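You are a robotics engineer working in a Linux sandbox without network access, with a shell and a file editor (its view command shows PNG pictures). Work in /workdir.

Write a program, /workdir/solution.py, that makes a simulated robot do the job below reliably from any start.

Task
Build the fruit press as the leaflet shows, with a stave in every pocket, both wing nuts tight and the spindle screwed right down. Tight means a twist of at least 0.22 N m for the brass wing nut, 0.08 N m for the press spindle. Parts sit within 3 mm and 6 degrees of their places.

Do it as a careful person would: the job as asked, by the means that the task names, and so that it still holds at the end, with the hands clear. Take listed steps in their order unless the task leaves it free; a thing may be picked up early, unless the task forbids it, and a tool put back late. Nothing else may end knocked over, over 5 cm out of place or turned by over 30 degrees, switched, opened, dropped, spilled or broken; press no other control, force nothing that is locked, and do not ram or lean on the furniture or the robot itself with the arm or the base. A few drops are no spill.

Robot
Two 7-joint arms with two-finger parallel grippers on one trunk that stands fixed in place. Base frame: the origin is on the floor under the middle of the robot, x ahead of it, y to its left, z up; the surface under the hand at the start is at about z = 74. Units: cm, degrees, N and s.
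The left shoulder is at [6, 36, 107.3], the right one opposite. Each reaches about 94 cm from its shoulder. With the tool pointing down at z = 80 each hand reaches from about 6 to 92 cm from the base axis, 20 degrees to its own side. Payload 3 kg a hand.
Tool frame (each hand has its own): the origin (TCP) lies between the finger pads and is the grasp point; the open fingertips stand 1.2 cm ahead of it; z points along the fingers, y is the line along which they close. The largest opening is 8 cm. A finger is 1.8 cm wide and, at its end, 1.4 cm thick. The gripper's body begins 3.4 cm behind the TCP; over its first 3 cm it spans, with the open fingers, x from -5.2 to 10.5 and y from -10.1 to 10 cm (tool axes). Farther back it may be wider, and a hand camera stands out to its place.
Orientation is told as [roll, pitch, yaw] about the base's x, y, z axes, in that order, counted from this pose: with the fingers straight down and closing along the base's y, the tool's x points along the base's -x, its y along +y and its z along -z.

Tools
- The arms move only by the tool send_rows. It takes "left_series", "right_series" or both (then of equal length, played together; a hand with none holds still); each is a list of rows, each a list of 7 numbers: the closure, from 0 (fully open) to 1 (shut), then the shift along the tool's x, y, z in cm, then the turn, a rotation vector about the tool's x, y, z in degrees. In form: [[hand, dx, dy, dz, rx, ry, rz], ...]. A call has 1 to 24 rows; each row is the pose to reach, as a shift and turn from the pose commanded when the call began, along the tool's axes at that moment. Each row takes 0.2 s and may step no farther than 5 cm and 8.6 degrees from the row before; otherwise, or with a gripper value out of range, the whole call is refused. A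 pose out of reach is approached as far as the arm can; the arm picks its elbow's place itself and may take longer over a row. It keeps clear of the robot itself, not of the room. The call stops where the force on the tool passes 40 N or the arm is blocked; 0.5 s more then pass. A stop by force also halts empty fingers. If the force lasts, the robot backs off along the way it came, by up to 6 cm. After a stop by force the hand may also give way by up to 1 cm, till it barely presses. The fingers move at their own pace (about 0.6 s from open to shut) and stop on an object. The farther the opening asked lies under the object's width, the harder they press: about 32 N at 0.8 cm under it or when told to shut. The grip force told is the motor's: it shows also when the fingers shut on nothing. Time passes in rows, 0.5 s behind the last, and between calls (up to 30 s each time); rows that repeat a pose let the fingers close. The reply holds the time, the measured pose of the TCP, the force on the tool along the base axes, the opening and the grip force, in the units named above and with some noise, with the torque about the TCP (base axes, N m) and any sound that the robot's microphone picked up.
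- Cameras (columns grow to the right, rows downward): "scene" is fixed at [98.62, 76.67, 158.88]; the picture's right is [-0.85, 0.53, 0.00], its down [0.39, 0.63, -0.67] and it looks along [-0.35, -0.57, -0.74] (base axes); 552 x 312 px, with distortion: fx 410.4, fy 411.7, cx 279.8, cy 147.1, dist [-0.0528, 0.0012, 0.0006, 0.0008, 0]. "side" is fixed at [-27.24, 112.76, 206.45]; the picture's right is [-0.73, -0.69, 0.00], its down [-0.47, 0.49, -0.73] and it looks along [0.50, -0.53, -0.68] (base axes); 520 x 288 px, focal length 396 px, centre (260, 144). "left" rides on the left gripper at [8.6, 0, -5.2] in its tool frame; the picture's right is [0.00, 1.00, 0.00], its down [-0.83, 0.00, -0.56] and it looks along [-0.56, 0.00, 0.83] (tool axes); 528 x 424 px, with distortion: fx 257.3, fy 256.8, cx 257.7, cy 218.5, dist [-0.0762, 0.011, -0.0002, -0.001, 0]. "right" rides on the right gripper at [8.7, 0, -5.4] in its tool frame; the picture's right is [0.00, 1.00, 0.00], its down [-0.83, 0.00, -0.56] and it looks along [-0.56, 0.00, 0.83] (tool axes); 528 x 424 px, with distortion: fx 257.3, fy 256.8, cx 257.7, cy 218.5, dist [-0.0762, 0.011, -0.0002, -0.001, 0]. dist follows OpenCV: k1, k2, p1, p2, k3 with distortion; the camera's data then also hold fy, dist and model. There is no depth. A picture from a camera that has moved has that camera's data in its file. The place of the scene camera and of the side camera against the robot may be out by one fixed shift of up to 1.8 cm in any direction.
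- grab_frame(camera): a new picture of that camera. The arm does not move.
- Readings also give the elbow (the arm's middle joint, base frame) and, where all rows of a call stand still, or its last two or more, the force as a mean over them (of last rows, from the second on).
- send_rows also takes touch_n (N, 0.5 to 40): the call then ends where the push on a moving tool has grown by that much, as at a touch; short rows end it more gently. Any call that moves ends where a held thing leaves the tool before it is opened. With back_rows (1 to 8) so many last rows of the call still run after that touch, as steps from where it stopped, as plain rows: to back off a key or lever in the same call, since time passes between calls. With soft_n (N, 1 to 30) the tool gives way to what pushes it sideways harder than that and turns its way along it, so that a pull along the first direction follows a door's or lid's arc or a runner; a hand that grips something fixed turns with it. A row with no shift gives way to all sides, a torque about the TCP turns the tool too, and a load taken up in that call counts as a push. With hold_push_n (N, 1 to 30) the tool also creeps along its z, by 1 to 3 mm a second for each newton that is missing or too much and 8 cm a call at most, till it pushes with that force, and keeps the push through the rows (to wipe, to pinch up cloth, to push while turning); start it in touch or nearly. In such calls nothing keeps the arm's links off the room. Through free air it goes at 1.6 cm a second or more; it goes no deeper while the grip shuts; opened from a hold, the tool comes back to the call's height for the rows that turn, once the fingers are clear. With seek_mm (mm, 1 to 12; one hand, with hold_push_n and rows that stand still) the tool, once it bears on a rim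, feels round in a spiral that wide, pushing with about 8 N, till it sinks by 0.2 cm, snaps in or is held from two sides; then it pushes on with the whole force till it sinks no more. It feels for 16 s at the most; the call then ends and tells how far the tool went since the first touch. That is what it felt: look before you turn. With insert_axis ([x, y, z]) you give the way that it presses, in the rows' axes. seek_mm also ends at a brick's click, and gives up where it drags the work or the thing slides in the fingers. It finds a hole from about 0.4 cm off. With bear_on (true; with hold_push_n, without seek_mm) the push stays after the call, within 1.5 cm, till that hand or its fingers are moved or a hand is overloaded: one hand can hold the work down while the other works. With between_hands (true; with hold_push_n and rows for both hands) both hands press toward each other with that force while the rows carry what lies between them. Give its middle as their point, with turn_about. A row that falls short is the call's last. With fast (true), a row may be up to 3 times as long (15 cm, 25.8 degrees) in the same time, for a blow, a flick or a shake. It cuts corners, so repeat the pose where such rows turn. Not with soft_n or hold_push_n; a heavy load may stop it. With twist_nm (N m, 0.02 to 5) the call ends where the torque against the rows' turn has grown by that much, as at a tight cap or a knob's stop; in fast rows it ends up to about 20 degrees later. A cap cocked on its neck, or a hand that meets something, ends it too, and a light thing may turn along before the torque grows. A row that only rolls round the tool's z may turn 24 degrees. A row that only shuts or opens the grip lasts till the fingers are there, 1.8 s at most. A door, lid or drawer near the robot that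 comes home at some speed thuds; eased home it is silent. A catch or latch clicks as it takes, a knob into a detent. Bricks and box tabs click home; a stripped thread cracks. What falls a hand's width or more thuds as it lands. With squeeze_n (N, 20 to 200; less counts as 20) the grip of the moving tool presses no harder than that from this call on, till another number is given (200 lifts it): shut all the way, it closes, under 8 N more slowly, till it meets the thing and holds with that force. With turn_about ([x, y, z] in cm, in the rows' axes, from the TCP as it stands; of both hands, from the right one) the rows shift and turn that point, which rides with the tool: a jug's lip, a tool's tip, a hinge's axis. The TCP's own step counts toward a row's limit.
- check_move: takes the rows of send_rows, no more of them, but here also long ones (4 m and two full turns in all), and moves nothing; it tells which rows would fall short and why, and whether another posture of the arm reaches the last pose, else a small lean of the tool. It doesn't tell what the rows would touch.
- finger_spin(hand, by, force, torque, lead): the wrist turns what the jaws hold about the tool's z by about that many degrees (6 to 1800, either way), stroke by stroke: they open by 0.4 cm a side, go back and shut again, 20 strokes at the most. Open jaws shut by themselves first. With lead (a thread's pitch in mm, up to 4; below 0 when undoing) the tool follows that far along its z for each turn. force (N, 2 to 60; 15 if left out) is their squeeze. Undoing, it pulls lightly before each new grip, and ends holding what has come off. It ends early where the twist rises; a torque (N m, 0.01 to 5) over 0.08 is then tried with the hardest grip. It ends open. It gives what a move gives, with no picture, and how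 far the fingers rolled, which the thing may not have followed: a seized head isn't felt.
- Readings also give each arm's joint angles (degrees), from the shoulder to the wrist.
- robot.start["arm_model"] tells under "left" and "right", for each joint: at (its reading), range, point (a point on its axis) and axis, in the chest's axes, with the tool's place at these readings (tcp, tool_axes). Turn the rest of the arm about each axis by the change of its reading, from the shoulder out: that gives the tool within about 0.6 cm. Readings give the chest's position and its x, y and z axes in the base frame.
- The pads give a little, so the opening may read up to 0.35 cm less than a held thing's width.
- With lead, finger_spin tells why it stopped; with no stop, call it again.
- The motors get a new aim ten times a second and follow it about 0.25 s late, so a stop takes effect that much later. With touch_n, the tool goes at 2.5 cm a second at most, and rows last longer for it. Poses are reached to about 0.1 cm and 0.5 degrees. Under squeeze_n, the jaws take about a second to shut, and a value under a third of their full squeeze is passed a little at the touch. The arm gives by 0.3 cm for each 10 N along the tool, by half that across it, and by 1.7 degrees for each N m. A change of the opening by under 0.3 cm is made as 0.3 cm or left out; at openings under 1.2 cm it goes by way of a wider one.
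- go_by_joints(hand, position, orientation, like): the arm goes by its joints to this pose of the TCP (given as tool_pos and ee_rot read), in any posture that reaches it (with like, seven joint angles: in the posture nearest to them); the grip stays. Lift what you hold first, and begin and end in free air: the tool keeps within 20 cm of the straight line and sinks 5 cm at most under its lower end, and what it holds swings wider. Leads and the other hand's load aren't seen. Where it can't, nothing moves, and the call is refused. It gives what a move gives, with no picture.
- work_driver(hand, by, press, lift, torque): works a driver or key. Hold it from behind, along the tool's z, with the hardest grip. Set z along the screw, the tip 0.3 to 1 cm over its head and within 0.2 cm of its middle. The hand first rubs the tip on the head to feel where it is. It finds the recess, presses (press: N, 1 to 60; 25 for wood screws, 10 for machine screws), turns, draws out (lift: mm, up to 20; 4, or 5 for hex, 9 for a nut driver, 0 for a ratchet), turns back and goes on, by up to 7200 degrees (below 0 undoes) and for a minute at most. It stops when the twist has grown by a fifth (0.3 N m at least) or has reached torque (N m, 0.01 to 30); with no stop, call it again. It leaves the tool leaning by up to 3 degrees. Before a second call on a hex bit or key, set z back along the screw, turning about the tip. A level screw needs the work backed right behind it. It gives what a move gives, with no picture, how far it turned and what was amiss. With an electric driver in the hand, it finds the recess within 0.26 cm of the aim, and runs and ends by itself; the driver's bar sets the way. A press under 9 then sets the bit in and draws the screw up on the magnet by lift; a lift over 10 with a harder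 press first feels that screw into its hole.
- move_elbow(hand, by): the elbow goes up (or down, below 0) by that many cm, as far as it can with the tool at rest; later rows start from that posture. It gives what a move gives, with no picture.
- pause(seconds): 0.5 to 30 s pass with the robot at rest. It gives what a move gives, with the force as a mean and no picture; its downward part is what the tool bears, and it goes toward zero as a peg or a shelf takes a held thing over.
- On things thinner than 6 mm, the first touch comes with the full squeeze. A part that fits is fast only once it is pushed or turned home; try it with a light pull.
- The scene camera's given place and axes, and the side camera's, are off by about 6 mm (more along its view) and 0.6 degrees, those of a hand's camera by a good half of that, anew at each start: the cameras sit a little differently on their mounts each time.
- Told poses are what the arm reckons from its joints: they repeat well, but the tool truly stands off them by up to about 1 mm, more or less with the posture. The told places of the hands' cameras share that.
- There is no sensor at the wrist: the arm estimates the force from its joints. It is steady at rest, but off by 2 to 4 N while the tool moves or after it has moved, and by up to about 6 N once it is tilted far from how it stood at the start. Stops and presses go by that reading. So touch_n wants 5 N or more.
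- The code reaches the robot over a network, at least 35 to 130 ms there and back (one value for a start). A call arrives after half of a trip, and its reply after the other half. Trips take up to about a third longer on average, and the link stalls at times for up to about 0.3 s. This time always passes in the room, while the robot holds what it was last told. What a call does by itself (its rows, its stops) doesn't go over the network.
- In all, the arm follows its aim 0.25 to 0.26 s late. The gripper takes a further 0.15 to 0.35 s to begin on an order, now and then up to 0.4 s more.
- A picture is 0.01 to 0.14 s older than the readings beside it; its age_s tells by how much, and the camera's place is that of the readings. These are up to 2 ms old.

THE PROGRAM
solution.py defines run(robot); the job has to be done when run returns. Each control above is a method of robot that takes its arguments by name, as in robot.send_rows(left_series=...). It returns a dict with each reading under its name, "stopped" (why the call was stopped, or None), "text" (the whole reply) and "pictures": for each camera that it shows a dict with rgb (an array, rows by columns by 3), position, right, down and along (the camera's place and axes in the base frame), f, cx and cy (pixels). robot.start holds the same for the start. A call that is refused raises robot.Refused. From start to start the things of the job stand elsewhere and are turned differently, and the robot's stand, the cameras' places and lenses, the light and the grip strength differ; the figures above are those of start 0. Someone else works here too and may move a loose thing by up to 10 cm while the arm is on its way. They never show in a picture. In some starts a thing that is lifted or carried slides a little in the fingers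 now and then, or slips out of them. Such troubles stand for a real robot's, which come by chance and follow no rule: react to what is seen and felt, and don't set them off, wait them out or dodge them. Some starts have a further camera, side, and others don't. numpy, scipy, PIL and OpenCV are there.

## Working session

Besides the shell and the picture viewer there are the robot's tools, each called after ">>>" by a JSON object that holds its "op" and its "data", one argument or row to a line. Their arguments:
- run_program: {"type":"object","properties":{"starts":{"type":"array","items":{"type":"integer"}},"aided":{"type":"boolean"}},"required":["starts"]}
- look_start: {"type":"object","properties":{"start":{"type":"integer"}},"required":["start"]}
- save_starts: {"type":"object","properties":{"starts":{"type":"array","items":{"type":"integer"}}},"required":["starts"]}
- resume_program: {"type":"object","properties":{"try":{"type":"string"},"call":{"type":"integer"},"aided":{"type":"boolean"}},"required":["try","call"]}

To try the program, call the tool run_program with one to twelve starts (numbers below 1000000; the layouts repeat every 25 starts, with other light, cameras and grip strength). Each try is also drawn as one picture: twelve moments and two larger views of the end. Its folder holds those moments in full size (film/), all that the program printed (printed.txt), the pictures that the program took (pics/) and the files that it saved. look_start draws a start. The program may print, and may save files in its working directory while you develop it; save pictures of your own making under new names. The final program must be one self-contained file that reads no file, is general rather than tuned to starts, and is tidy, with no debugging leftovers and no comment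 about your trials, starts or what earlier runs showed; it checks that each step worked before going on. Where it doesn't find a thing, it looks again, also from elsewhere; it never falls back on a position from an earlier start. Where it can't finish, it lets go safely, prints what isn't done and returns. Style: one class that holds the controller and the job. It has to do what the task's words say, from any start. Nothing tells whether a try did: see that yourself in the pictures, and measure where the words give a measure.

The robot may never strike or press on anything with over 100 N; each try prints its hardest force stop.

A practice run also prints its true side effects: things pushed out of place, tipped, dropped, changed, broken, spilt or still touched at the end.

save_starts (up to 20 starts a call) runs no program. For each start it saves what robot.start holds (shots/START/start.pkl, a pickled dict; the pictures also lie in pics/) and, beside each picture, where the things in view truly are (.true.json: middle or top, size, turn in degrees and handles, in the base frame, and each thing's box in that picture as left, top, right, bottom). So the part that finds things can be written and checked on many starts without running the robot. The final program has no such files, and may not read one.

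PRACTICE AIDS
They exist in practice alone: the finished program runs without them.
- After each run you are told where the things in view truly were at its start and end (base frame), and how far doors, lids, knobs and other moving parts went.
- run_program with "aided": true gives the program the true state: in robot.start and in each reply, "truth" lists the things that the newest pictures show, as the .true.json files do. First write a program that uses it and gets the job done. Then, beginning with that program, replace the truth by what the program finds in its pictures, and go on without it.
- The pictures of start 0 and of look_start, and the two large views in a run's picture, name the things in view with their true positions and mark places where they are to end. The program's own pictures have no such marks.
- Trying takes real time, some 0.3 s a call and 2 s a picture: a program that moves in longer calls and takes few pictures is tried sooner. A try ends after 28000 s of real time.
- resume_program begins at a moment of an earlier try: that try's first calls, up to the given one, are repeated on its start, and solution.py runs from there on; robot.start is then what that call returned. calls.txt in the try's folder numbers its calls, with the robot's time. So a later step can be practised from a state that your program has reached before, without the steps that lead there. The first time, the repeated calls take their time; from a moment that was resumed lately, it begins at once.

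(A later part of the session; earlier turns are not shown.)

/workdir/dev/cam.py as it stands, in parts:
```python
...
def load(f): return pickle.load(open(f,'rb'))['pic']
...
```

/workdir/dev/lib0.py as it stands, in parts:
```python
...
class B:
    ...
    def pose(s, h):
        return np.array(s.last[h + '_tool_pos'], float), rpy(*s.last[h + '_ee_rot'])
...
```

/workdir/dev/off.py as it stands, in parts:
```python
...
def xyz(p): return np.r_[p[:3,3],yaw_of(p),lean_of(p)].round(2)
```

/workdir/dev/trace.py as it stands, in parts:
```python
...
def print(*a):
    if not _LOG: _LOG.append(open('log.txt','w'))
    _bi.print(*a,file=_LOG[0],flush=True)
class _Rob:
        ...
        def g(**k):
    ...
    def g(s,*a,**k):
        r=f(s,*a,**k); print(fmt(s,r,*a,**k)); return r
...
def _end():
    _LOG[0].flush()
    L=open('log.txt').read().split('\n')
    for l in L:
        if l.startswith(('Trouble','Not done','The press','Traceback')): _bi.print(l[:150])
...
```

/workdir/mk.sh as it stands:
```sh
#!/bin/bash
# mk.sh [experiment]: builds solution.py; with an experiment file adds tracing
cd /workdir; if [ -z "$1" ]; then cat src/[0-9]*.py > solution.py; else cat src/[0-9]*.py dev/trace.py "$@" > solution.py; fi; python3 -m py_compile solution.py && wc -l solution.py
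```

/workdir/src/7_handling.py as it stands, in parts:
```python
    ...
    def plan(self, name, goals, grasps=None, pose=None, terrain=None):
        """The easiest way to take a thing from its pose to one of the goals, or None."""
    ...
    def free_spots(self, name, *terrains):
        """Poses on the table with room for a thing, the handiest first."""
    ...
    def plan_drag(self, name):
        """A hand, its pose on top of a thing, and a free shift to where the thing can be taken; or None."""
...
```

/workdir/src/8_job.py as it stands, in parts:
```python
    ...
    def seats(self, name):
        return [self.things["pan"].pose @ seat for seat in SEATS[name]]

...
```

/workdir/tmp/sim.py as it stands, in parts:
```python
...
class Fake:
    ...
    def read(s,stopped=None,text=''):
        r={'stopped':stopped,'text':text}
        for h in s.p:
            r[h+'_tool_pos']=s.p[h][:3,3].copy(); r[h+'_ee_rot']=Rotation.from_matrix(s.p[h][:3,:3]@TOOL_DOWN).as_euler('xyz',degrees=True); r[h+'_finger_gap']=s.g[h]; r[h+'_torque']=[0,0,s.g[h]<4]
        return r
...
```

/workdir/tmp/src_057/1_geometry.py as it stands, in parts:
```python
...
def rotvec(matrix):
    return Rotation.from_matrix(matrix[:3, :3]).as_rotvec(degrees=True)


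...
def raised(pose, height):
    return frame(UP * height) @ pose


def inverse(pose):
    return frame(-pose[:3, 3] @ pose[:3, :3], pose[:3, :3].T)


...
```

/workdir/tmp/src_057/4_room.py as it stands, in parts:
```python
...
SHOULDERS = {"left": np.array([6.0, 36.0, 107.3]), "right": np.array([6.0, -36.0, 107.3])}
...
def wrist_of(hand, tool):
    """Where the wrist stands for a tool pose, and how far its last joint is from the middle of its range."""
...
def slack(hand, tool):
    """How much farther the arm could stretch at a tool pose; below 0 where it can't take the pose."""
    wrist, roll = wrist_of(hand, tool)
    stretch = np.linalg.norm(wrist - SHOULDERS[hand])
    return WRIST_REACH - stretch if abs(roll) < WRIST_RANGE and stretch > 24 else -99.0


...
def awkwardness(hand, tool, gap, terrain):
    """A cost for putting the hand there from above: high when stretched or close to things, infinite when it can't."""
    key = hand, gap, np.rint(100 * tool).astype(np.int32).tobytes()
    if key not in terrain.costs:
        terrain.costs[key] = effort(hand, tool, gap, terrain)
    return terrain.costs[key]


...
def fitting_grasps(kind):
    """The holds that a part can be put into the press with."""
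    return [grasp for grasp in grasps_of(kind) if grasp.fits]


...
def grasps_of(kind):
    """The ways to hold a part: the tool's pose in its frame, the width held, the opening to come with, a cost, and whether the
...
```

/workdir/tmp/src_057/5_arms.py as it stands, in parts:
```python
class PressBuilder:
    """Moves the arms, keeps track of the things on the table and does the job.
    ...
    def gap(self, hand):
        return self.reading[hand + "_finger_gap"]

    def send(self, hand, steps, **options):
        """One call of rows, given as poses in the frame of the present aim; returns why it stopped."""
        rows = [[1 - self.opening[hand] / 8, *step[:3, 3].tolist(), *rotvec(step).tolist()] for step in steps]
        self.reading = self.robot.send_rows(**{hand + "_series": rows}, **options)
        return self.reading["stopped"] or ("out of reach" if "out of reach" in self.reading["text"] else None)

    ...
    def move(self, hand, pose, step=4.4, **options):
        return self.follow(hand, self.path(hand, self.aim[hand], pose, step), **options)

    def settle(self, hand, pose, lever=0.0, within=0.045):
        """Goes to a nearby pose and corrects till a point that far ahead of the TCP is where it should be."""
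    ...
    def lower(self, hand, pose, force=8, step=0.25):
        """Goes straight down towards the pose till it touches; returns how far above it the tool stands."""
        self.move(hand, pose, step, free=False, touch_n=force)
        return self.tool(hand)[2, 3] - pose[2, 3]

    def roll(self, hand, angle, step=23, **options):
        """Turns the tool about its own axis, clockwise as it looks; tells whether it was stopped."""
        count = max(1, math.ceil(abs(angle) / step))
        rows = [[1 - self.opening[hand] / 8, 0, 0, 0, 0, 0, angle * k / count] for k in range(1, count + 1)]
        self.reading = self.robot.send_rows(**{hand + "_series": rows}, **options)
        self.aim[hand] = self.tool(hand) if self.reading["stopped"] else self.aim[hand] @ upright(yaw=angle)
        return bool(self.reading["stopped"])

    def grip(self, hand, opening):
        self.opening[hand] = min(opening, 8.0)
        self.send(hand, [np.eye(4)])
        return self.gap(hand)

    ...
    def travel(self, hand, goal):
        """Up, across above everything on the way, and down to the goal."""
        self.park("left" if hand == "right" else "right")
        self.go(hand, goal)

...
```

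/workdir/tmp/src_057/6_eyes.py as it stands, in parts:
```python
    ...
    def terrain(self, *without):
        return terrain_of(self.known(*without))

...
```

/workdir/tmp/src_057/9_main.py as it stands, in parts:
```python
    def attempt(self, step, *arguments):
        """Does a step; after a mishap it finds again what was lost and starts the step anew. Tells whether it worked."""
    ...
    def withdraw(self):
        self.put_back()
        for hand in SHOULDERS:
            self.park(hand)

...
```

>>> {"op": "run_program", "data": {
  "starts": [139,135,116,117,118,119,120,121,122,123,124,125],
  "aided": true
}}

```text
start 139: the program ran to its end; ended at 1616 s after 936 calls; force stops 0; side effects: none; picture: runs/059_start139/film.png
truly, at the start (base frame, cm): press pan middle [83.4, 5.1, 81.7], turned -100.0 degrees; drain plate middle [82.6, 31.9, 75.3], turned 42.0 degrees; beech stave middle [59.6, 44.8, 79.0], turned -96.0 degrees; beech stave middle [59.1, 39.5, 79.0], turned -96.0 degrees; beech stave middle [58.6, 34.1, 79.0], turned -96.0 degrees; beech stave middle [58.0, 28.7, 79.0], turned -96.0 degrees; beech stave middle [64.6, 44.3, 79.0], turned -96.0 degrees; beech stave middle [64.1, 39.0, 79.0], turned -96.0 degrees; beech stave middle [63.6, 33.6, 79.0], turned -96.0 degrees; beech stave middle [63.0, 28.2, 79.0], turned -96.0 degrees; beech stave middle [69.6, 43.9, 79.0], turned -96.0 degrees; beech stave middle [69.1, 38.5, 79.0], turned -96.0 degrees; beech stave middle [68.5, 33.1, 79.0], turned -96.0 degrees; beech stave middle [68.0, 27.7, 79.0], turned -96.0 degrees; red hoop middle [83.5, -19.2, 74.8], turned 80.0 degrees; pressure plate middle [90.0, 46.7, 76.7], turned -56.0 degrees
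truly, at the end (base frame, cm): press pan middle [64.2, 4.7, 81.7], turned -59.0 degrees; drain plate middle [65.2, 5.3, 78.3], turned -3.0 degrees; beech stave middle [66.6, 0.4, 81.5], turned -164.0 degrees; beech stave middle [63.9, 0.3, 81.5], turned -14.0 degrees; beech stave middle [61.5, 1.6, 81.5], turned -44.0 degrees; beech stave middle [60.1, 3.9, 81.5], turned -74.0 degrees; beech stave middle [60.2, 6.6, 81.5], turned -104.0 degrees; beech stave middle [61.5, 9.0, 81.5], turned -134.0 degrees; beech stave middle [63.8, 10.4, 81.5], turned 16.0 degrees; beech stave middle [66.5, 10.4, 81.5], turned -15.0 degrees; beech stave middle [68.9, 9.1, 81.5], turned -44.0 degrees; beech stave middle [70.2, 6.7, 81.5], turned -74.0 degrees; beech stave middle [70.3, 4.1, 81.5], turned -105.0 degrees; beech stave middle [68.9, 1.7, 81.5], turned -135.0 degrees; red hoop middle [65.2, 5.6, 85.5], turned 119.0 degrees; pressure plate middle [65.2, 5.3, 82.3], turned -117.0 degrees
RECHECK first nut True lag 33 z-home 0.07 back 0.20 0.19 0.19 0.14 0.10 0.18
RECHECK second nut True lag 36 z-home 0.07 back 0.22 0.40
RECHECK spindle True lag 4 z-home 0.03 back 0.11 0.12 0.11 0.05 -0.02 -0.02
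Trouble: the spindle does not lie as it did.
The press is built.

start 135: the program ran to its end; ended at 1537 s after 897 calls; force stops 0; side effects: none; picture: runs/059_start135/film.png
truly, at the start (base frame, cm): press pan middle [80.3, 1.7, 81.7], turned -106.0 degrees; drain plate middle [83.2, 35.4, 75.3], turned -53.0 degrees; beech stave middle [59.6, 45.6, 79.0], turned -80.0 degrees; beech stave middle [60.5, 40.3, 79.0], turned -80.0 degrees; beech stave middle [61.5, 35.0, 79.0], turned -80.0 degrees; beech stave middle [62.4, 29.7, 79.0], turned -80.0 degrees; beech stave middle [64.5, 46.5, 79.0], turned -80.0 degrees; beech stave middle [65.5, 41.2, 79.0], turned -80.0 degrees; beech stave middle [66.4, 35.9, 79.0], turned -80.0 degrees; beech stave middle [67.3, 30.5, 79.0], turned -80.0 degrees; beech stave middle [69.4, 47.4, 79.0], turned -80.0 degrees; beech stave middle [70.4, 42.0, 79.0], turned -80.0 degrees; beech stave middle [71.3, 36.7, 79.0], turned -80.0 degrees; beech stave middle [72.3, 31.4, 79.0], turned -80.0 degrees; red hoop middle [84.8, -23.9, 74.8], turned -89.0 degrees; pressure plate middle [88.6, 50.0, 76.7], turned 11.0 degrees
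truly, at the end (base frame, cm): press pan middle [64.1, 3.3, 81.7], turned -64.0 degrees; drain plate middle [65.2, 3.8, 78.3], turned -118.0 degrees; beech stave middle [66.2, -1.3, 81.5], turned 11.0 degrees; beech stave middle [63.5, -1.1, 81.5], turned -19.0 degrees; beech stave middle [61.2, 0.4, 81.5], turned -49.0 degrees; beech stave middle [60.0, 2.8, 81.5], turned -79.0 degrees; beech stave middle [60.2, 5.5, 81.5], turned -109.0 degrees; beech stave middle [66.8, 8.8, 81.5], turned -19.0 degrees; beech stave middle [69.1, 7.3, 81.5], turned -49.0 degrees; beech stave middle [70.3, 4.8, 81.5], turned -79.0 degrees; beech stave middle [70.1, 2.1, 81.5], turned -109.0 degrees; beech stave middle [68.6, -0.1, 81.5], turned -139.0 degrees; red hoop middle [65.2, 3.9, 85.4], turned -64.0 degrees; pressure plate middle [65.1, 3.8, 82.3], turned -45.0 degrees; press crossbar middle [65.2, 3.8, 88.4], turned -64.0 degrees; brass wing nut middle [70.0, -6.0, 89.6], turned -153.0 degrees
RECHECK first nut True lag 34 z-home 0.08 back 0.14 0.21 0.23 0.06 0.11 0.05
RECHECK second nut True lag 30 z-home 0.07 back 0.19 0.20 0.13 0.15 0.08 0.11
RECHECK spindle True lag 23 z-home 0.12 back 0.12
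The press is built.

start 116: the program ran to its end; ended at 1593 s after 978 calls; force stops 0; side effects: none; picture: runs/059_start116/film.png
truly, at the start (base frame, cm): press pan middle [63.9, -3.8, 81.7], turned 122.0 degrees; drain plate middle [85.9, 3.7, 75.3], turned -42.0 degrees; beech stave middle [62.4, 35.1, 79.0], turned -89.0 degrees; beech stave middle [62.5, 29.7, 79.0], turned -89.0 degrees; beech stave middle [62.6, 24.3, 79.0], turned -89.0 degrees; beech stave middle [62.7, 18.9, 79.0], turned -89.0 degrees; beech stave middle [67.4, 35.2, 79.0], turned -89.0 degrees; beech stave middle [67.5, 29.8, 79.0], turned -89.0 degrees; beech stave middle [67.6, 24.4, 79.0], turned -89.0 degrees; beech stave middle [67.7, 19.0, 79.0], turned -89.0 degrees; beech stave middle [72.4, 35.3, 79.0], turned -89.0 degrees; beech stave middle [72.5, 29.9, 79.0], turned -89.0 degrees; beech stave middle [72.6, 24.5, 79.0], turned -89.0 degrees; beech stave middle [72.7, 19.1, 79.0], turned -89.0 degrees; red hoop middle [79.5, -32.9, 74.8], turned -79.0 degrees; pressure plate middle [85.2, 28.1, 76.7], turned 49.0 degrees
truly, at the end (base frame, cm): press pan middle [63.9, -3.9, 81.7], turned 122.0 degrees; drain plate middle [62.9, -4.5, 78.3], turned 155.0 degrees; beech stave middle [61.4, 0.5, 81.5], turned -163.0 degrees; beech stave middle [64.1, 0.6, 81.5], turned -13.0 degrees; beech stave middle [66.5, -0.7, 81.5], turned -43.0 degrees; beech stave middle [67.9, -3.0, 81.5], turned -73.0 degrees; beech stave middle [68.0, -5.7, 81.5], turned -104.0 degrees; beech stave middle [66.7, -8.1, 81.5], turned -133.0 degrees; beech stave middle [64.4, -9.5, 81.5], turned -163.0 degrees; beech stave middle [61.6, -9.6, 81.5], turned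 -13.0 degrees; beech stave middle [59.3, -8.3, 81.5], turned -43.0 degrees; beech stave middle [57.8, -6.0, 81.5], turned -73.0 degrees; beech stave middle [57.7, -3.3, 81.5], turned -103.0 degrees; beech stave middle [59.1, -0.9, 81.5], turned -133.0 degrees; red hoop middle [62.9, -4.5, 85.4], turned 122.0 degrees; pressure plate middle [62.8, -4.6, 82.3], turned 9.0 degrees
RECHECK first nut True lag 33 z-home 0.11 back 0.26 0.12 0.29
RECHECK second nut True lag 33 z-home 0.14 back 0.25 0.03 0.37
RECHECK spindle True lag 36 z-home 0.03 back 0.19
The press is built.

start 117: the program ran to its end; ended at 1562 s after 888 calls; force stops 0; side effects: none; picture: runs/059_start117/film.png
truly, at the start (base frame, cm): press pan middle [74.6, 12.9, 81.7], turned 172.0 degrees; drain plate middle [83.5, 32.6, 75.3], turned 130.0 degrees; beech stave middle [54.6, 49.1, 79.0], turned -94.0 degrees; beech stave middle [54.2, 43.7, 79.0], turned -94.0 degrees; beech stave middle [53.8, 38.3, 79.0], turned -94.0 degrees; beech stave middle [53.3, 32.9, 79.0], turned -94.0 degrees; beech stave middle [59.6, 48.7, 79.0], turned -94.0 degrees; beech stave middle [59.2, 43.3, 79.0], turned -94.0 degrees; beech stave middle [58.7, 37.9, 79.0], turned -94.0 degrees; beech stave middle [58.3, 32.6, 79.0], turned -94.0 degrees; beech stave middle [64.6, 48.3, 79.0], turned -94.0 degrees; beech stave middle [64.2, 42.9, 79.0], turned -94.0 degrees; beech stave middle [63.7, 37.5, 79.0], turned -94.0 degrees; beech stave middle [63.3, 32.2, 79.0], turned -94.0 degrees; red hoop middle [74.9, -14.6, 74.8], turned -53.0 degrees; pressure plate middle [80.9, 46.5, 76.7], turned -76.0 degrees
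truly, at the end (base frame, cm): press pan middle [66.6, 8.9, 81.7], turned 131.0 degrees; drain plate middle [65.6, 8.1, 78.3], turned 95.0 degrees; beech stave middle [63.3, 12.8, 81.5], turned -154.0 degrees; beech stave middle [66.1, 13.3, 81.5], turned -4.0 degrees; beech stave middle [68.6, 12.4, 81.5], turned -35.0 degrees; beech stave middle [70.4, 10.4, 81.5], turned -64.0 degrees; beech stave middle [70.9, 7.7, 81.5], turned -95.0 degrees; beech stave middle [70.0, 5.1, 81.5], turned -124.0 degrees; beech stave middle [67.9, 3.3, 81.5], turned -154.0 degrees; beech stave middle [65.3, 2.9, 81.5], turned -4.0 degrees; beech stave middle [62.7, 3.8, 81.5], turned -34.0 degrees; beech stave middle [60.9, 5.8, 81.5], turned -64.0 degrees; beech stave middle [60.4, 8.5, 81.5], turned -94.0 degrees; beech stave middle [61.3, 11.0, 81.5], turned -124.0 degrees; red hoop middle [65.6, 8.1, 85.4], turned 131.0 degrees; pressure plate middle [65.7, 8.1, 82.3], turned -124.0 degrees
RECHECK first nut True lag 35 z-home 0.05 back 0.13 0.27
RECHECK second nut True lag 35 z-home 0.07 back 0.21 0.21 0.26 0.21 0.16 0.15
RECHECK spindle True lag 33 z-home 0.04 back 0.03 0.15
Trouble: the first nut slipped out of the fingers.
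The press is built.

start 118: the program ran to its end; ended at 1463 s after 844 calls; force stops 0; side effects: none; picture: runs/059_start118/film.png
truly, at the start (base frame, cm): press pan middle [68.0, -4.0, 81.7], turned 67.0 degrees; drain plate middle [83.8, 18.5, 75.3], turned 91.0 degrees; beech stave middle [59.5, 37.6, 79.0], turned -84.0 degrees; beech stave middle [60.0, 32.2, 79.0], turned -84.0 degrees; beech stave middle [60.6, 26.8, 79.0], turned -84.0 degrees; beech stave middle [61.1, 21.5, 79.0], turned -84.0 degrees; beech stave middle [64.4, 38.1, 79.0], turned -84.0 degrees; beech stave middle [65.0, 32.7, 79.0], turned -84.0 degrees; beech stave middle [65.6, 27.3, 79.0], turned -84.0 degrees; beech stave middle [66.1, 22.0, 79.0], turned -84.0 degrees; beech stave middle [69.4, 38.6, 79.0], turned -84.0 degrees; beech stave middle [70.0, 33.2, 79.0], turned -84.0 degrees; beech stave middle [70.5, 27.9, 79.0], turned -84.0 degrees; beech stave middle [71.1, 22.5, 79.0], turned -84.0 degrees; red hoop middle [84.7, -30.1, 74.8], turned -172.0 degrees; pressure plate middle [88.4, 36.0, 76.7], turned -3.0 degrees
truly, at the end (base frame, cm): press pan middle [64.0, -1.3, 81.7], turned 84.0 degrees; drain plate middle [62.7, -1.1, 78.3], turned 70.0 degrees; beech stave middle [64.7, 3.8, 81.5], turned -21.0 degrees; beech stave middle [66.8, 2.2, 81.5], turned -51.0 degrees; beech stave middle [67.9, -0.3, 81.5], turned -81.0 degrees; beech stave middle [67.7, -3.0, 81.5], turned -111.0 degrees; beech stave middle [66.1, -5.2, 81.5], turned -141.0 degrees; beech stave middle [63.6, -6.3, 81.5], turned -171.0 degrees; beech stave middle [60.9, -6.1, 81.5], turned -21.0 degrees; beech stave middle [58.7, -4.4, 81.5], turned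 -51.0 degrees; beech stave middle [57.6, -2.0, 81.5], turned -81.0 degrees; beech stave middle [57.9, 0.7, 81.5], turned -111.0 degrees; beech stave middle [59.5, 2.9, 81.5], turned -141.0 degrees; beech stave middle [62.0, 4.0, 81.5], turned 9.0 degrees; red hoop middle [62.7, -1.1, 85.4], turned 85.0 degrees; pressure plate middle [62.6, -1.1, 82.3], turned -41.0 degrees
RECHECK first nut True lag 32 z-home 0.07 back 0.38
RECHECK second nut True lag 32 z-home 0.07 back 0.26 0.19 0.16 0.10 0.13 0.13
RECHECK spindle True lag 13 z-home 0.15 back 0.13
Trouble: the plate is not where it was seen.
The press is built.

start 119: the program ran to its end; ended at 1581 s after 942 calls; force stops 0; side effects: none; picture: runs/059_start119/film.png
truly, at the start (base frame, cm): press pan middle [77.2, 8.5, 81.7], turned 1.0 degrees; drain plate middle [79.1, 26.4, 75.3], turned 113.0 degrees; beech stave middle [55.1, 40.0, 79.0], turned -94.0 degrees; beech stave middle [54.7, 34.7, 79.0], turned -94.0 degrees; beech stave middle [54.3, 29.3, 79.0], turned -94.0 degrees; beech stave middle [53.9, 23.9, 79.0], turned -94.0 degrees; beech stave middle [60.0, 39.7, 79.0], turned -94.0 degrees; beech stave middle [59.7, 34.3, 79.0], turned -94.0 degrees; beech stave middle [59.3, 28.9, 79.0], turned -94.0 degrees; beech stave middle [58.9, 23.5, 79.0], turned -94.0 degrees; beech stave middle [65.0, 39.3, 79.0], turned -94.0 degrees; beech stave middle [64.6, 33.9, 79.0], turned -94.0 degrees; beech stave middle [64.3, 28.6, 79.0], turned -94.0 degrees; beech stave middle [63.9, 23.2, 79.0], turned -94.0 degrees; red hoop middle [90.8, -29.4, 74.8], turned 92.0 degrees; pressure plate middle [74.1, 45.1, 76.7], turned 99.0 degrees
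truly, at the end (base frame, cm): press pan middle [62.4, 5.3, 81.7], turned -34.0 degrees; drain plate middle [63.1, 6.3, 78.3], turned 94.0 degrees; beech stave middle [66.5, 2.3, 81.5], turned -140.0 degrees; beech stave middle [64.1, 1.2, 81.5], turned 11.0 degrees; beech stave middle [61.3, 1.4, 81.5], turned -19.0 degrees; beech stave middle [59.1, 2.9, 81.5], turned -49.0 degrees; beech stave middle [57.9, 5.4, 81.5], turned -79.0 degrees; beech stave middle [58.2, 8.1, 81.5], turned -109.0 degrees; beech stave middle [59.7, 10.3, 81.5], turned -140.0 degrees; beech stave middle [62.1, 11.4, 81.5], turned 11.0 degrees; beech stave middle [64.8, 11.2, 81.5], turned -19.0 degrees; beech stave middle [67.0, 9.7, 81.5], turned -49.0 degrees; beech stave middle [68.2, 7.3, 81.5], turned -79.0 degrees; beech stave middle [68.0, 4.5, 81.5], turned -109.0 degrees; red hoop middle [63.2, 6.3, 85.4], turned 145.0 degrees; pressure plate middle [63.0, 6.4, 82.3], turned 34.0 degrees
RECHECK first nut True lag 37 z-home 0.07 back 0.26 0.14 0.14 0.08 0.05 -0.05
RECHECK second nut True lag 38 z-home 0.08 back 0.26 0.37
RECHECK spindle True lag 37 z-home 0.01 back 0.28
Trouble: the beam slipped out of the fingers.
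Trouble: the spindle slipped out of the fingers.
The press is built.

start 120: the program ran to its end; ended at 439 s after 193 calls; force stops 0; side effects: none; picture: runs/059_start120/film.png
truly, at the start (base frame, cm): press pan middle [68.8, 6.7, 81.7], turned 63.0 degrees; drain plate middle [90.0, 14.7, 75.3], turned 16.0 degrees; beech stave middle [59.8, 44.6, 79.0], turned -90.0 degrees; beech stave middle [59.8, 39.2, 79.0], turned -90.0 degrees; beech stave middle [59.8, 33.8, 79.0], turned -90.0 degrees; beech stave middle [59.7, 28.4, 79.0], turned -90.0 degrees; beech stave middle [64.8, 44.6, 79.0], turned -90.0 degrees; beech stave middle [64.8, 39.2, 79.0], turned -90.0 degrees; beech stave middle [64.8, 33.8, 79.0], turned -90.0 degrees; beech stave middle [64.7, 28.4, 79.0], turned -90.0 degrees; beech stave middle [69.8, 44.6, 79.0], turned -90.0 degrees; beech stave middle [69.8, 39.2, 79.0], turned -90.0 degrees; beech stave middle [69.8, 33.8, 79.0], turned -90.0 degrees; beech stave middle [69.7, 28.4, 79.0], turned -90.0 degrees; red hoop middle [83.3, -19.8, 74.8], turned -109.0 degrees; pressure plate middle [92.0, 30.5, 76.7], turned -50.0 degrees
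truly, at the end (base frame, cm): press pan middle [66.8, 5.6, 81.7], turned 122.0 degrees; drain plate middle [90.0, 14.7, 75.3], turned 16.0 degrees; beech stave middle [59.8, 44.6, 79.0], turned -90.0 degrees; beech stave middle [59.8, 39.2, 79.0], turned -90.0 degrees; beech stave middle [59.8, 33.8, 79.0], turned -90.0 degrees; beech stave middle [59.7, 28.4, 79.0], turned -90.0 degrees; beech stave middle [64.8, 44.6, 79.0], turned -90.0 degrees; beech stave middle [64.8, 39.2, 79.0], turned -90.0 degrees; beech stave middle [64.8, 33.8, 79.0], turned -90.0 degrees; beech stave middle [64.7, 28.4, 79.0], turned -90.0 degrees; beech stave middle [69.8, 44.6, 79.0], turned -90.0 degrees; beech stave middle [69.8, 39.2, 79.0], turned -90.0 degrees; beech stave middle [69.8, 33.8, 79.0], turned -90.0 degrees; beech stave middle [69.7, 28.4, 79.0], turned -90.0 degrees; red hoop middle [83.3, -19.8, 74.8], turned -109.0 degrees; pressure plate middle [92.0, 30.5, 76.7], turned -50.0 degrees
Trouble: the drain can't be reached.
Trouble: the drain can't be reached.
Trouble: the drain can't be reached.
Trouble: the drain can't be reached.
Trouble: the drain can't be reached.
Trouble: the drain can't be reached.
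Trouble: the drain can't be reached.
Trouble: the drain can't be reached.
Trouble: the drain can't be reached.
Not done: drain, stave 1, stave 2, stave 3, stave 4, stave 5, stave 6, stave 7, stave 8, stave 9, stave 10, stave 11, stave 12, hoop, plate, beam, fir

start 121: the program ran to its end; ended at 1446 s after 854 calls; force stops 0; side effects: none; picture: runs/059_start121/film.png
truly, at the start (base frame, cm): press pan middle [76.1, -4.4, 81.7], turned -127.0 degrees; drain plate middle [79.0, 21.5, 75.3], turned -173.0 degrees; beech stave middle [58.2, 33.6, 79.0], turned -83.0 degrees; beech stave middle [58.9, 28.3, 79.0], turned -83.0 degrees; beech stave middle [59.5, 22.9, 79.0], turned -83.0 degrees; beech stave middle [60.2, 17.5, 79.0], turned -83.0 degrees; beech stave middle [63.2, 34.2, 79.0], turned -83.0 degrees; beech stave middle [63.9, 28.9, 79.0], turned -83.0 degrees; beech stave middle [64.5, 23.5, 79.0], turned -83.0 degrees; beech stave middle [65.2, 18.1, 79.0], turned -83.0 degrees; beech stave middle [68.2, 34.8, 79.0], turned -83.0 degrees; beech stave middle [68.8, 29.5, 79.0], turned -83.0 degrees; beech stave middle [69.5, 24.1, 79.0], turned -83.0 degrees; beech stave middle [70.1, 18.7, 79.0], turned -83.0 degrees; red hoop middle [84.2, -33.7, 74.8], turned -109.0 degrees; pressure plate middle [81.9, 32.7, 76.7], turned 91.0 degrees
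truly, at the end (base frame, cm): press pan middle [62.3, -3.3, 81.7], turned -96.0 degrees; drain plate middle [63.5, -3.5, 78.3], turned -89.0 degrees; beech stave middle [61.7, -8.4, 81.5], turned -21.0 degrees; beech stave middle [59.5, -6.8, 81.5], turned -50.0 degrees; beech stave middle [58.4, -4.3, 81.5], turned -80.0 degrees; beech stave middle [58.6, -1.6, 81.5], turned -110.0 degrees; beech stave middle [60.2, 0.6, 81.5], turned -141.0 degrees; beech stave middle [62.7, 1.7, 81.5], turned 9.0 degrees; beech stave middle [65.4, 1.4, 81.5], turned -21.0 degrees; beech stave middle [67.6, -0.1, 81.5], turned -50.0 degrees; beech stave middle [68.7, -2.6, 81.5], turned -80.0 degrees; beech stave middle [68.5, -5.3, 81.5], turned -110.0 degrees; beech stave middle [66.9, -7.5, 81.5], turned -141.0 degrees; beech stave middle [64.4, -8.7, 81.5], turned -171.0 degrees; red hoop middle [63.5, -3.5, 85.4], turned 85.0 degrees; pressure plate middle [63.6, -3.5, 82.3], turned 71.0 degrees
RECHECK first nut True lag 33 z-home 0.07 back 0.16 0.17 0.13 0.10 0.09 0.04
RECHECK second nut True lag 33 z-home 0.07 back 0.13 0.16 0.14 0.10 0.04 0.11
RECHECK spindle True lag 18 z-home 0.08 back 0.10 0.12 0.06 -0.00 -0.01 -0.02
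The press is built.

start 122: the program ran to its end; ended at 1637 s after 944 calls; force stops 0; side effects: none; picture: runs/059_start122/film.png
truly, at the start (base frame, cm): press pan middle [65.1, 16.5, 81.7], turned 5.0 degrees; drain plate middle [85.5, 21.5, 75.3], turned 15.0 degrees; beech stave middle [51.5, 52.9, 79.0], turned -90.0 degrees; beech stave middle [51.4, 47.5, 79.0], turned -90.0 degrees; beech stave middle [51.4, 42.1, 79.0], turned -90.0 degrees; beech stave middle [51.4, 36.7, 79.0], turned -90.0 degrees; beech stave middle [56.5, 52.9, 79.0], turned -90.0 degrees; beech stave middle [56.4, 47.5, 79.0], turned -90.0 degrees; beech stave middle [56.4, 42.1, 79.0], turned -90.0 degrees; beech stave middle [56.4, 36.7, 79.0], turned -90.0 degrees; beech stave middle [61.5, 52.9, 79.0], turned -90.0 degrees; beech stave middle [61.4, 47.5, 79.0], turned -90.0 degrees; beech stave middle [61.4, 42.1, 79.0], turned -90.0 degrees; beech stave middle [61.4, 36.7, 79.0], turned -90.0 degrees; red hoop middle [74.8, -12.8, 74.8], turned 169.0 degrees; pressure plate middle [82.0, 35.9, 76.7], turned 29.0 degrees
truly, at the end (base frame, cm): press pan middle [58.4, 14.2, 81.7], turned -50.0 degrees; drain plate middle [59.4, 15.0, 78.3], turned -52.0 degrees; beech stave middle [61.5, 10.3, 81.5], turned -155.0 degrees; beech stave middle [58.9, 9.8, 81.5], turned -5.0 degrees; beech stave middle [56.3, 10.8, 81.5], turned -35.0 degrees; beech stave middle [54.5, 12.8, 81.5], turned -65.0 degrees; beech stave middle [54.1, 15.5, 81.5], turned -95.0 degrees; beech stave middle [55.0, 18.0, 81.5], turned -125.0 degrees; beech stave middle [57.1, 19.8, 81.5], turned 25.0 degrees; beech stave middle [59.8, 20.2, 81.5], turned -5.0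 degrees; beech stave middle [62.3, 19.3, 81.5], turned -35.0 degrees; beech stave middle [64.1, 17.2, 81.5], turned -65.0 degrees; beech stave middle [64.6, 14.6, 81.5], turned -95.0 degrees; beech stave middle [63.6, 12.0, 81.5], turned -125.0 degrees; red hoop middle [59.3, 15.0, 85.4], turned -50.0 degrees; pressure plate middle [59.4, 15.0, 82.3], turned -5.0 degrees
RECHECK first nut True lag 34 z-home 0.04 back 0.26 0.39
RECHECK second nut True lag 32 z-home 0.07 back 0.12 0.24 0.33
RECHECK spindle True lag 38 z-home -0.07 back 0.10 0.11 0.05 0.10 -0.03 -0.03
Trouble: the beam slipped out of the fingers.
Trouble: the first nut slipped out of the fingers.
Trouble: the spindle slipped out of the fingers.
The press is built.

start 123: the program ran to its end; ended at 1682 s after 986 calls; force stops 0; side effects: none; picture: runs/059_start123/film.png
truly, at the start (base frame, cm): press pan middle [70.7, 3.3, 81.7], turned 115.0 degrees; drain plate middle [50.9, 7.4, 75.3], turned -99.0 degrees; beech stave middle [50.5, 43.2, 79.0], turned -76.0 degrees; beech stave middle [51.8, 37.9, 79.0], turned -76.0 degrees; beech stave middle [53.1, 32.7, 79.0], turned -76.0 degrees; beech stave middle [54.4, 27.4, 79.0], turned -76.0 degrees; beech stave middle [55.3, 44.4, 79.0], turned -76.0 degrees; beech stave middle [56.6, 39.1, 79.0], turned -76.0 degrees; beech stave middle [58.0, 33.9, 79.0], turned -76.0 degrees; beech stave middle [59.3, 28.7, 79.0], turned -76.0 degrees; beech stave middle [60.2, 45.6, 79.0], turned -76.0 degrees; beech stave middle [61.5, 40.4, 79.0], turned -76.0 degrees; beech stave middle [62.8, 35.1, 79.0], turned -76.0 degrees; beech stave middle [64.1, 29.9, 79.0], turned -76.0 degrees; red hoop middle [73.8, -27.2,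 74.8], turned -58.0 degrees; pressure plate middle [80.9, 33.1, 76.7], turned 68.0 degrees
truly, at the end (base frame, cm): press pan middle [66.7, 0.7, 81.7], turned 115.0 degrees; drain plate middle [65.5, 0.2, 78.3], turned -74.0 degrees; beech stave middle [67.4, 5.1, 81.5], turned -20.0 degrees; beech stave middle [69.6, 3.5, 81.5], turned -50.0 degrees; beech stave middle [70.7, 1.0, 81.5], turned -80.0 degrees; beech stave middle [70.5, -1.6, 81.5], turned -110.0 degrees; beech stave middle [68.9, -3.9, 81.5], turned -140.0 degrees; beech stave middle [66.5, -5.0, 81.5], turned 10.0 degrees; beech stave middle [63.8, -4.7, 81.5], turned -20.0 degrees; beech stave middle [61.5, -3.2, 81.5], turned -50.0 degrees; beech stave middle [60.4, -0.7, 81.5], turned -80.0 degrees; beech stave middle [60.6, 2.0, 81.5], turned -110.0 degrees; beech stave middle [62.3, 4.2, 81.5], turned -140.0 degrees; red hoop middle [65.5, 0.2, 85.4], turned 115.0 degrees; pressure plate middle [65.5, 0.0, 82.3], turned 17.0 degrees; press crossbar middle [65.6, 0.2, 88.4], turned 115.0 degrees
RECHECK first nut True lag 33 z-home 0.09 back 0.19 0.22 0.24 0.35
RECHECK second nut True lag 31 z-home 0.08 back 0.14 0.22 0.18 0.10 0.18 0.13
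RECHECK spindle True lag -3 z-home 0.02 back 0.14
Trouble: the stave 5 slipped out of the fingers.
Trouble: the hand met something above the beam.
Trouble: the beam is not where it was seen.
The press is built.

start 124: the program ran to its end; ended at 1601 s after 900 calls; force stops 0; side effects: none; picture: runs/059_start124/film.png
truly, at the start (base frame, cm): press pan middle [78.9, 5.6, 81.7], turned 119.0 degrees; drain plate middle [79.5, 34.1, 75.3], turned -22.0 degrees; beech stave middle [58.1, 43.0, 79.0], turned -83.0 degrees; beech stave middle [58.7, 37.6, 79.0], turned -83.0 degrees; beech stave middle [59.4, 32.3, 79.0], turned -83.0 degrees; beech stave middle [60.1, 26.9, 79.0], turned -83.0 degrees; beech stave middle [63.0, 43.6, 79.0], turned -83.0 degrees; beech stave middle [63.7, 38.2, 79.0], turned -83.0 degrees; beech stave middle [64.4, 32.9, 79.0], turned -83.0 degrees; beech stave middle [65.0, 27.5, 79.0], turned -83.0 degrees; beech stave middle [68.0, 44.2, 79.0], turned -83.0 degrees; beech stave middle [68.6, 38.9, 79.0], turned -83.0 degrees; beech stave middle [69.3, 33.5, 79.0], turned -83.0 degrees; beech stave middle [70.0, 28.1, 79.0], turned -83.0 degrees; red hoop middle [86.9, -20.7, 74.8], turned -87.0 degrees; pressure plate middle [83.0, 48.8, 76.7], turned 80.0 degrees
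truly, at the end (base frame, cm): press pan middle [66.9, 3.9, 81.7], turned 119.0 degrees; drain plate middle [65.9, 3.3, 78.3], turned 38.0 degrees; beech stave middle [64.6, 8.4, 81.5], turned 14.0 degrees; beech stave middle [67.3, 8.3, 81.5], turned -16.0 degrees; beech stave middle [69.6, 7.0, 81.5], turned -46.0 degrees; beech stave middle [70.9, 4.6, 81.5], turned -76.0 degrees; beech stave middle [70.9, 1.9, 81.5], turned -106.0 degrees; beech stave middle [69.5, -0.4, 81.5], turned -136.0 degrees; beech stave middle [67.1, -1.7, 81.5], turned -166.0 degrees; beech stave middle [64.5, -1.7, 81.5], turned -16.0 degrees; beech stave middle [62.1, -0.3, 81.5], turned -46.0 degrees; beech stave middle [60.8, 2.1, 81.5], turned -76.0 degrees; beech stave middle [60.8, 4.8, 81.5], turned -106.0 degrees; beech stave middle [62.2, 7.1, 81.5], turned -136.0 degrees; red hoop middle [65.8, 3.4, 85.4], turned -60.0 degrees; pressure plate middle [65.9, 3.3, 82.3], turned 15.0 degrees
RECHECK first nut True lag 34 z-home 0.08 back 0.23 0.33
RECHECK second nut True lag 32 z-home 0.07 back 0.18 0.20 0.15 0.14 0.09 0.06
RECHECK spindle True lag 26 z-home 0.04 back 0.12
The press is built.

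start 125: the program ran to its end; ended at 1556 s after 887 calls; force stops 0; side effects: none; picture: runs/059_start125/film.png
truly, at the start (base frame, cm): press pan middle [67.7, 14.6, 81.7], turned -173.0 degrees; drain plate middle [89.2, 35.7, 75.3], turned 173.0 degrees; beech stave middle [49.4, 49.0, 79.0], turned -86.0 degrees; beech stave middle [49.8, 43.6, 79.0], turned -86.0 degrees; beech stave middle [50.1, 38.2, 79.0], turned -86.0 degrees; beech stave middle [50.5, 32.8, 79.0], turned -86.0 degrees; beech stave middle [54.4, 49.3, 79.0], turned -86.0 degrees; beech stave middle [54.7, 43.9, 79.0], turned -86.0 degrees; beech stave middle [55.1, 38.5, 79.0], turned -86.0 degrees; beech stave middle [55.5, 33.1, 79.0], turned -86.0 degrees; beech stave middle [59.4, 49.6, 79.0], turned -86.0 degrees; beech stave middle [59.7, 44.3, 79.0], turned -86.0 degrees; beech stave middle [60.1, 38.9, 79.0], turned -86.0 degrees; beech stave middle [60.5, 33.5, 79.0], turned -86.0 degrees; red hoop middle [72.5, -11.7, 74.8], turned -95.0 degrees; pressure plate middle [71.2, 47.6, 76.7], turned -87.0 degrees
truly, at the end (base frame, cm): press pan middle [57.9, 14.0, 81.7], turned 151.0 degrees; drain plate middle [57.4, 12.8, 78.3], turned -51.0 degrees; beech stave middle [53.5, 16.5, 81.5], turned -134.0 degrees; beech stave middle [55.8, 17.9, 81.5], turned 17.0 degrees; beech stave middle [58.6, 18.0, 81.5], turned -13.0 degrees; beech stave middle [60.9, 16.7, 81.5], turned -43.0 degrees; beech stave middle [62.3, 14.4, 81.5], turned -73.0 degrees; beech stave middle [62.4, 11.7, 81.5], turned -103.0 degrees; beech stave middle [61.1, 9.3, 81.5], turned -134.0 degrees; beech stave middle [58.8, 7.9, 81.5], turned 16.0 degrees; beech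 stave middle [56.1, 7.8, 81.5], turned -14.0 degrees; beech stave middle [53.7, 9.1, 81.5], turned -43.0 degrees; beech stave middle [52.3, 11.5, 81.5], turned -74.0 degrees; beech stave middle [52.2, 14.1, 81.5], turned -103.0 degrees; red hoop middle [57.3, 12.9, 85.4], turned -27.0 degrees; pressure plate middle [57.2, 13.0, 82.3], turned -130.0 degrees
RECHECK first nut True lag 34 z-home 0.07 back 0.09 0.44
RECHECK second nut True lag 35 z-home 0.05 back 0.26 0.50
RECHECK spindle True lag -0 z-home 0.00 back 0.12 0.13
Trouble: the second nut slipped out of the fingers.
The press is built.
```

```bash
cd /workdir; grep -v "fit share" runs/059_start120/log.txt | cut -c1-170 | head -30; cat > tmp/q1.py <<'EOF'
exec(open('/workdir/dev/off.py').read())
for f in sys.argv[1:]:
    b=PressBuilder.__new__(PressBuilder); b.__dict__.update(pickle.load(open(f,'rb')))
    print(f,b.front,b.sides)
    for n,t in b.things.items():
        if t.kind!='stave': print('  ',n,xyz(t.pose))
    n='drain'; T=b.terrain(n); th=b.things[n]
    ok=[(round(awkwardness(h,th.pose@g.tool,g.opening,T),1),h,g.fits,xyz(th.pose@g.tool).round(0).tolist(),round(slack(h,th.pose@g.tool),1)) for g in grasps_of(n) for h in SHOULDERS]
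    print([o for o in ok if o[0]<99])
    print('bring', [(xyz(s)[:2].round(0).tolist(),bool(b.plan(n,b.seats(n),fitting_grasps(n),s,T)),bool(b.plan(n,[s],terrain=T))) for s in b.free_spots(n,T)[:12]], len(b.free_spots(n,T)))
    r=b.plan_drag(n); print('drag',r and (r[0],xyz(r[1]),r[2]))
EOF
python3 tmp/q1.py runs/059_start120/state_lay_out.pkl runs/057_start95/state_lay_out.pkl
```

```text
===== survey () c 0 t 0.0 v 0
== STATE survey after call 30
===== prepare_pan () c 30 t 61.3 v 9
    pan True [  67.51    7.4    74.   -116.86    0.  ]
    lower left -0.02 err [ 0.03 -0.  ] [-0.13  0.06 -0.14] c39 t81.2 l [ 67.54   7.4   78.63 -72.     0.14] F[-0.4, 0.8, 1.9] M[-0.2, 0.0, -0.01] gap 3.25
    pan True [ 65.54   4.86  74.   -58.63   0.  ]
    pan True [ 65.78   5.03  74.   -58.43   0.  ]
    pan True [ 65.78   4.99  74.   -58.46   0.  ]
== STATE prepare_pan after call 119
===== lay_out () c 119 t 231.1 v 33
== STATE lay_out after call 119
===== fit_part ('drain',) c 119 t 231.1 v 33
Trouble: the drain can't be reached.
Trouble: the drain can't be reached.
Trouble: the drain can't be reached.
Trouble: the drain can't be reached.
Trouble: the drain can't be reached.
Trouble: the drain can't be reached.
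Trouble: the drain can't be reached.
Trouble: the drain can't be reached.
Trouble: the drain can't be reached.
== STATE fit_partdrain after call 192
===== withdraw () c 192 t 424.1 v 57
== STATE withdraw after call 193
Not done: drain, stave 1, stave 2, stave 3, stave 4, stave 5, stave 6, stave 7, stave 8, stave 9, stave 10, stave 11, stave 12, hoop, plate, beam, first nut, second nut, 
=== RECHECK
runs/059_start120/state_lay_out.pkl 52.75 [np.float64(-62.260516230072106), np.float64(71.3740012792351)]
   pan [ 65.78   4.99  74.   -58.46   0.  ]
   leaflet [100.66  -6.75  74.     2.     0.  ]
   beam [ 76.07 -45.57  74.    39.82   0.  ]
   hoop [  83.29  -19.78   74.   -199.47    0.  ]
   rack [64.81 36.54 74.   89.75  0.  ]
   plate [92.12 30.55 74.    0.    0.  ]
   block [ 62.99 -17.02  74.     0.08   0.  ]
   drain [90.04 14.76 74.    0.    0.  ]
   first nut [  69.59  -23.69   74.   -185.63    0.  ]
   second nut [  57.65  -34.42   74.   -197.53    0.  ]
   spindle [ 56.68 -20.65  75.19  32.82  90.  ]
[(np.float64(1.5), 'left', False, [89.0, 15.0, 77.0, -195.0, 26.0], np.float64(0.7))]
bring [([75.0, 18.0], True, False), ([71.0, 18.0], True, False), ([79.0, 22.0], True, False), ([79.0, 18.0], True, False), ([79.0, 26.0], True, False), ([79.0, 30.0], True, False), ([83.0, 18.0], True, False), ([71.0, 62.0], True, False), ([67.0, 62.0], True, False), ([71.0, 58.0], True, False), ([79.0, 34.0], True, False), ([67.0, 58.0], True, False)] 67
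drag None
runs/057_start95/state_lay_out.pkl 53.0 [np.float64(-62.010516230072106), np.float64(72.1240012792351)]
   pan [ 65.83   5.3   74.   -59.89   0.  ]
   leaflet [100.66  -6.5   74.     2.     0.  ]
   beam [ 76.09 -45.49  74.    39.9    0.  ]
   hoop [  83.29  -19.67   74.   -199.33    0.  ]
   rack [64.75 36.67 74.   89.94  0.  ]
   plate [92.06 30.72 74.    0.    0.  ]
   block [ 63.   -16.98  74.    -0.04   0.  ]
   drain [89.98 15.   74.    0.    0.  ]
   first nut [  69.58  -23.64   74.   -185.38    0.  ]
   second nut [  57.67  -34.35   74.   -197.69    0.  ]
   spindle [ 56.67 -20.6   75.19  32.81  90.  ]
[(np.float64(1.4), 'left', False, [89.0, 15.0, 77.0, -195.0, 22.0], np.float64(0.0)), (np.float64(1.8), 'left', False, [89.0, 15.0, 77.0, -195.0, 26.0], np.float64(0.8))]
bring [([75.0, 18.0], True, False), ([71.0, 18.0], True, False), ([79.0, 22.0], True, False), ([79.0, 18.0], True, False), ([79.0, 26.0], True, True), ([79.0, 30.0], True, False), ([71.0, 58.0], True, False), ([67.0, 62.0], True, False), ([71.0, 62.0], True, False), ([83.0, 18.0], True, False), ([67.0, 58.0], True, False), ([79.0, 34.0], True, False)] 67
drag ('left', array([86.68, 15.  , 75.79,  0.  , 15.  ]), array([-3.864,  1.035,  0.   ]))
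```

```bash
cd /workdir; cat > dev/x18.py <<'EOF'
def run(robot):
    try:
        b=PressBuilder(_Rob(robot))
        for step in (b.survey,b.prepare_pan,b.lay_out): b.attempt(step)
        b.attempt(b.fit_part,'beam')
        def curve(name,hand,plan):
            base=b.aim[hand].copy(); ang=0
            def rec(tag):
                b.send(hand,[np.eye(4)]*2); r=b.reading
                lag=rotvec(inverse(b.tool(hand))@b.aim[hand])[2]
                print(f"CURVE {name} {tag} ang {ang:.0f} lag {lag:.2f} Mz {r[hand+'_torque'][2]:.2f} gap {r[hand+'_finger_gap']} z {b.tool(hand)[2,3]:.2f}")
                return r[hand+'_torque'][2]
            z=rec('open'); b.grip(hand,0); rec('shut')
            for d,count,lim in plan:
                for _ in range(count):
                    if abs(wrist_of(hand,b.aim[hand])[1]-d)>150: break
                    b.roll(hand,d,abs(d)); ang+=d; m=rec('step')
                    if abs(m-z)>lim or b.gap(hand)>3.2: break
                b.reading=b.robot.pause(seconds=4); rec('after4s')
            b.grip(hand,4.5); rec('open'); b.move(hand,raised(b.aim[hand],3))
            for d in (-2,-2,-2,-2,2,2,2,2): b.roll(hand,d,2); ang+=d; rec('free')
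            b.move(hand,raised(b.aim[hand],3))
        for name in ("first nut","second nut","spindle"): b.attempt(b.fasten,name)
        for name,plan in (("first nut",[(-2,55,9),(2,75,1.1)]),("spindle",[(-2,45,9),(2,65,1.1)]),("second nut",[(2,40,2.2)])):
            th=b.things[name]; T=b.terrain(name); opts=[]
            for h in SHOULDERS:
                for g in grasps_of(th.kind)[:2]:
                    t=th.pose@g.tool
                    opts.append((awkwardness(h,t,4.5,T)+5*(h=='left')+abs(wrist_of(h,t)[1]+(40 if name!='second nut' else -40))/10,h,t))
            c,hand,tool=min(opts,key=lambda o:o[0])
            b.opening[hand]=4.5; b.travel(hand,raised(tool,3)); b.lower(hand,tool,10,0.5); b.settle(hand,tool,within=0.08)
            curve(name,hand,plan)
        b.withdraw()
    except Exception: print(_tb.format_exc())
    _end()
EOF
./mk.sh dev/x18.py
```

```text
2008 solution.py
```

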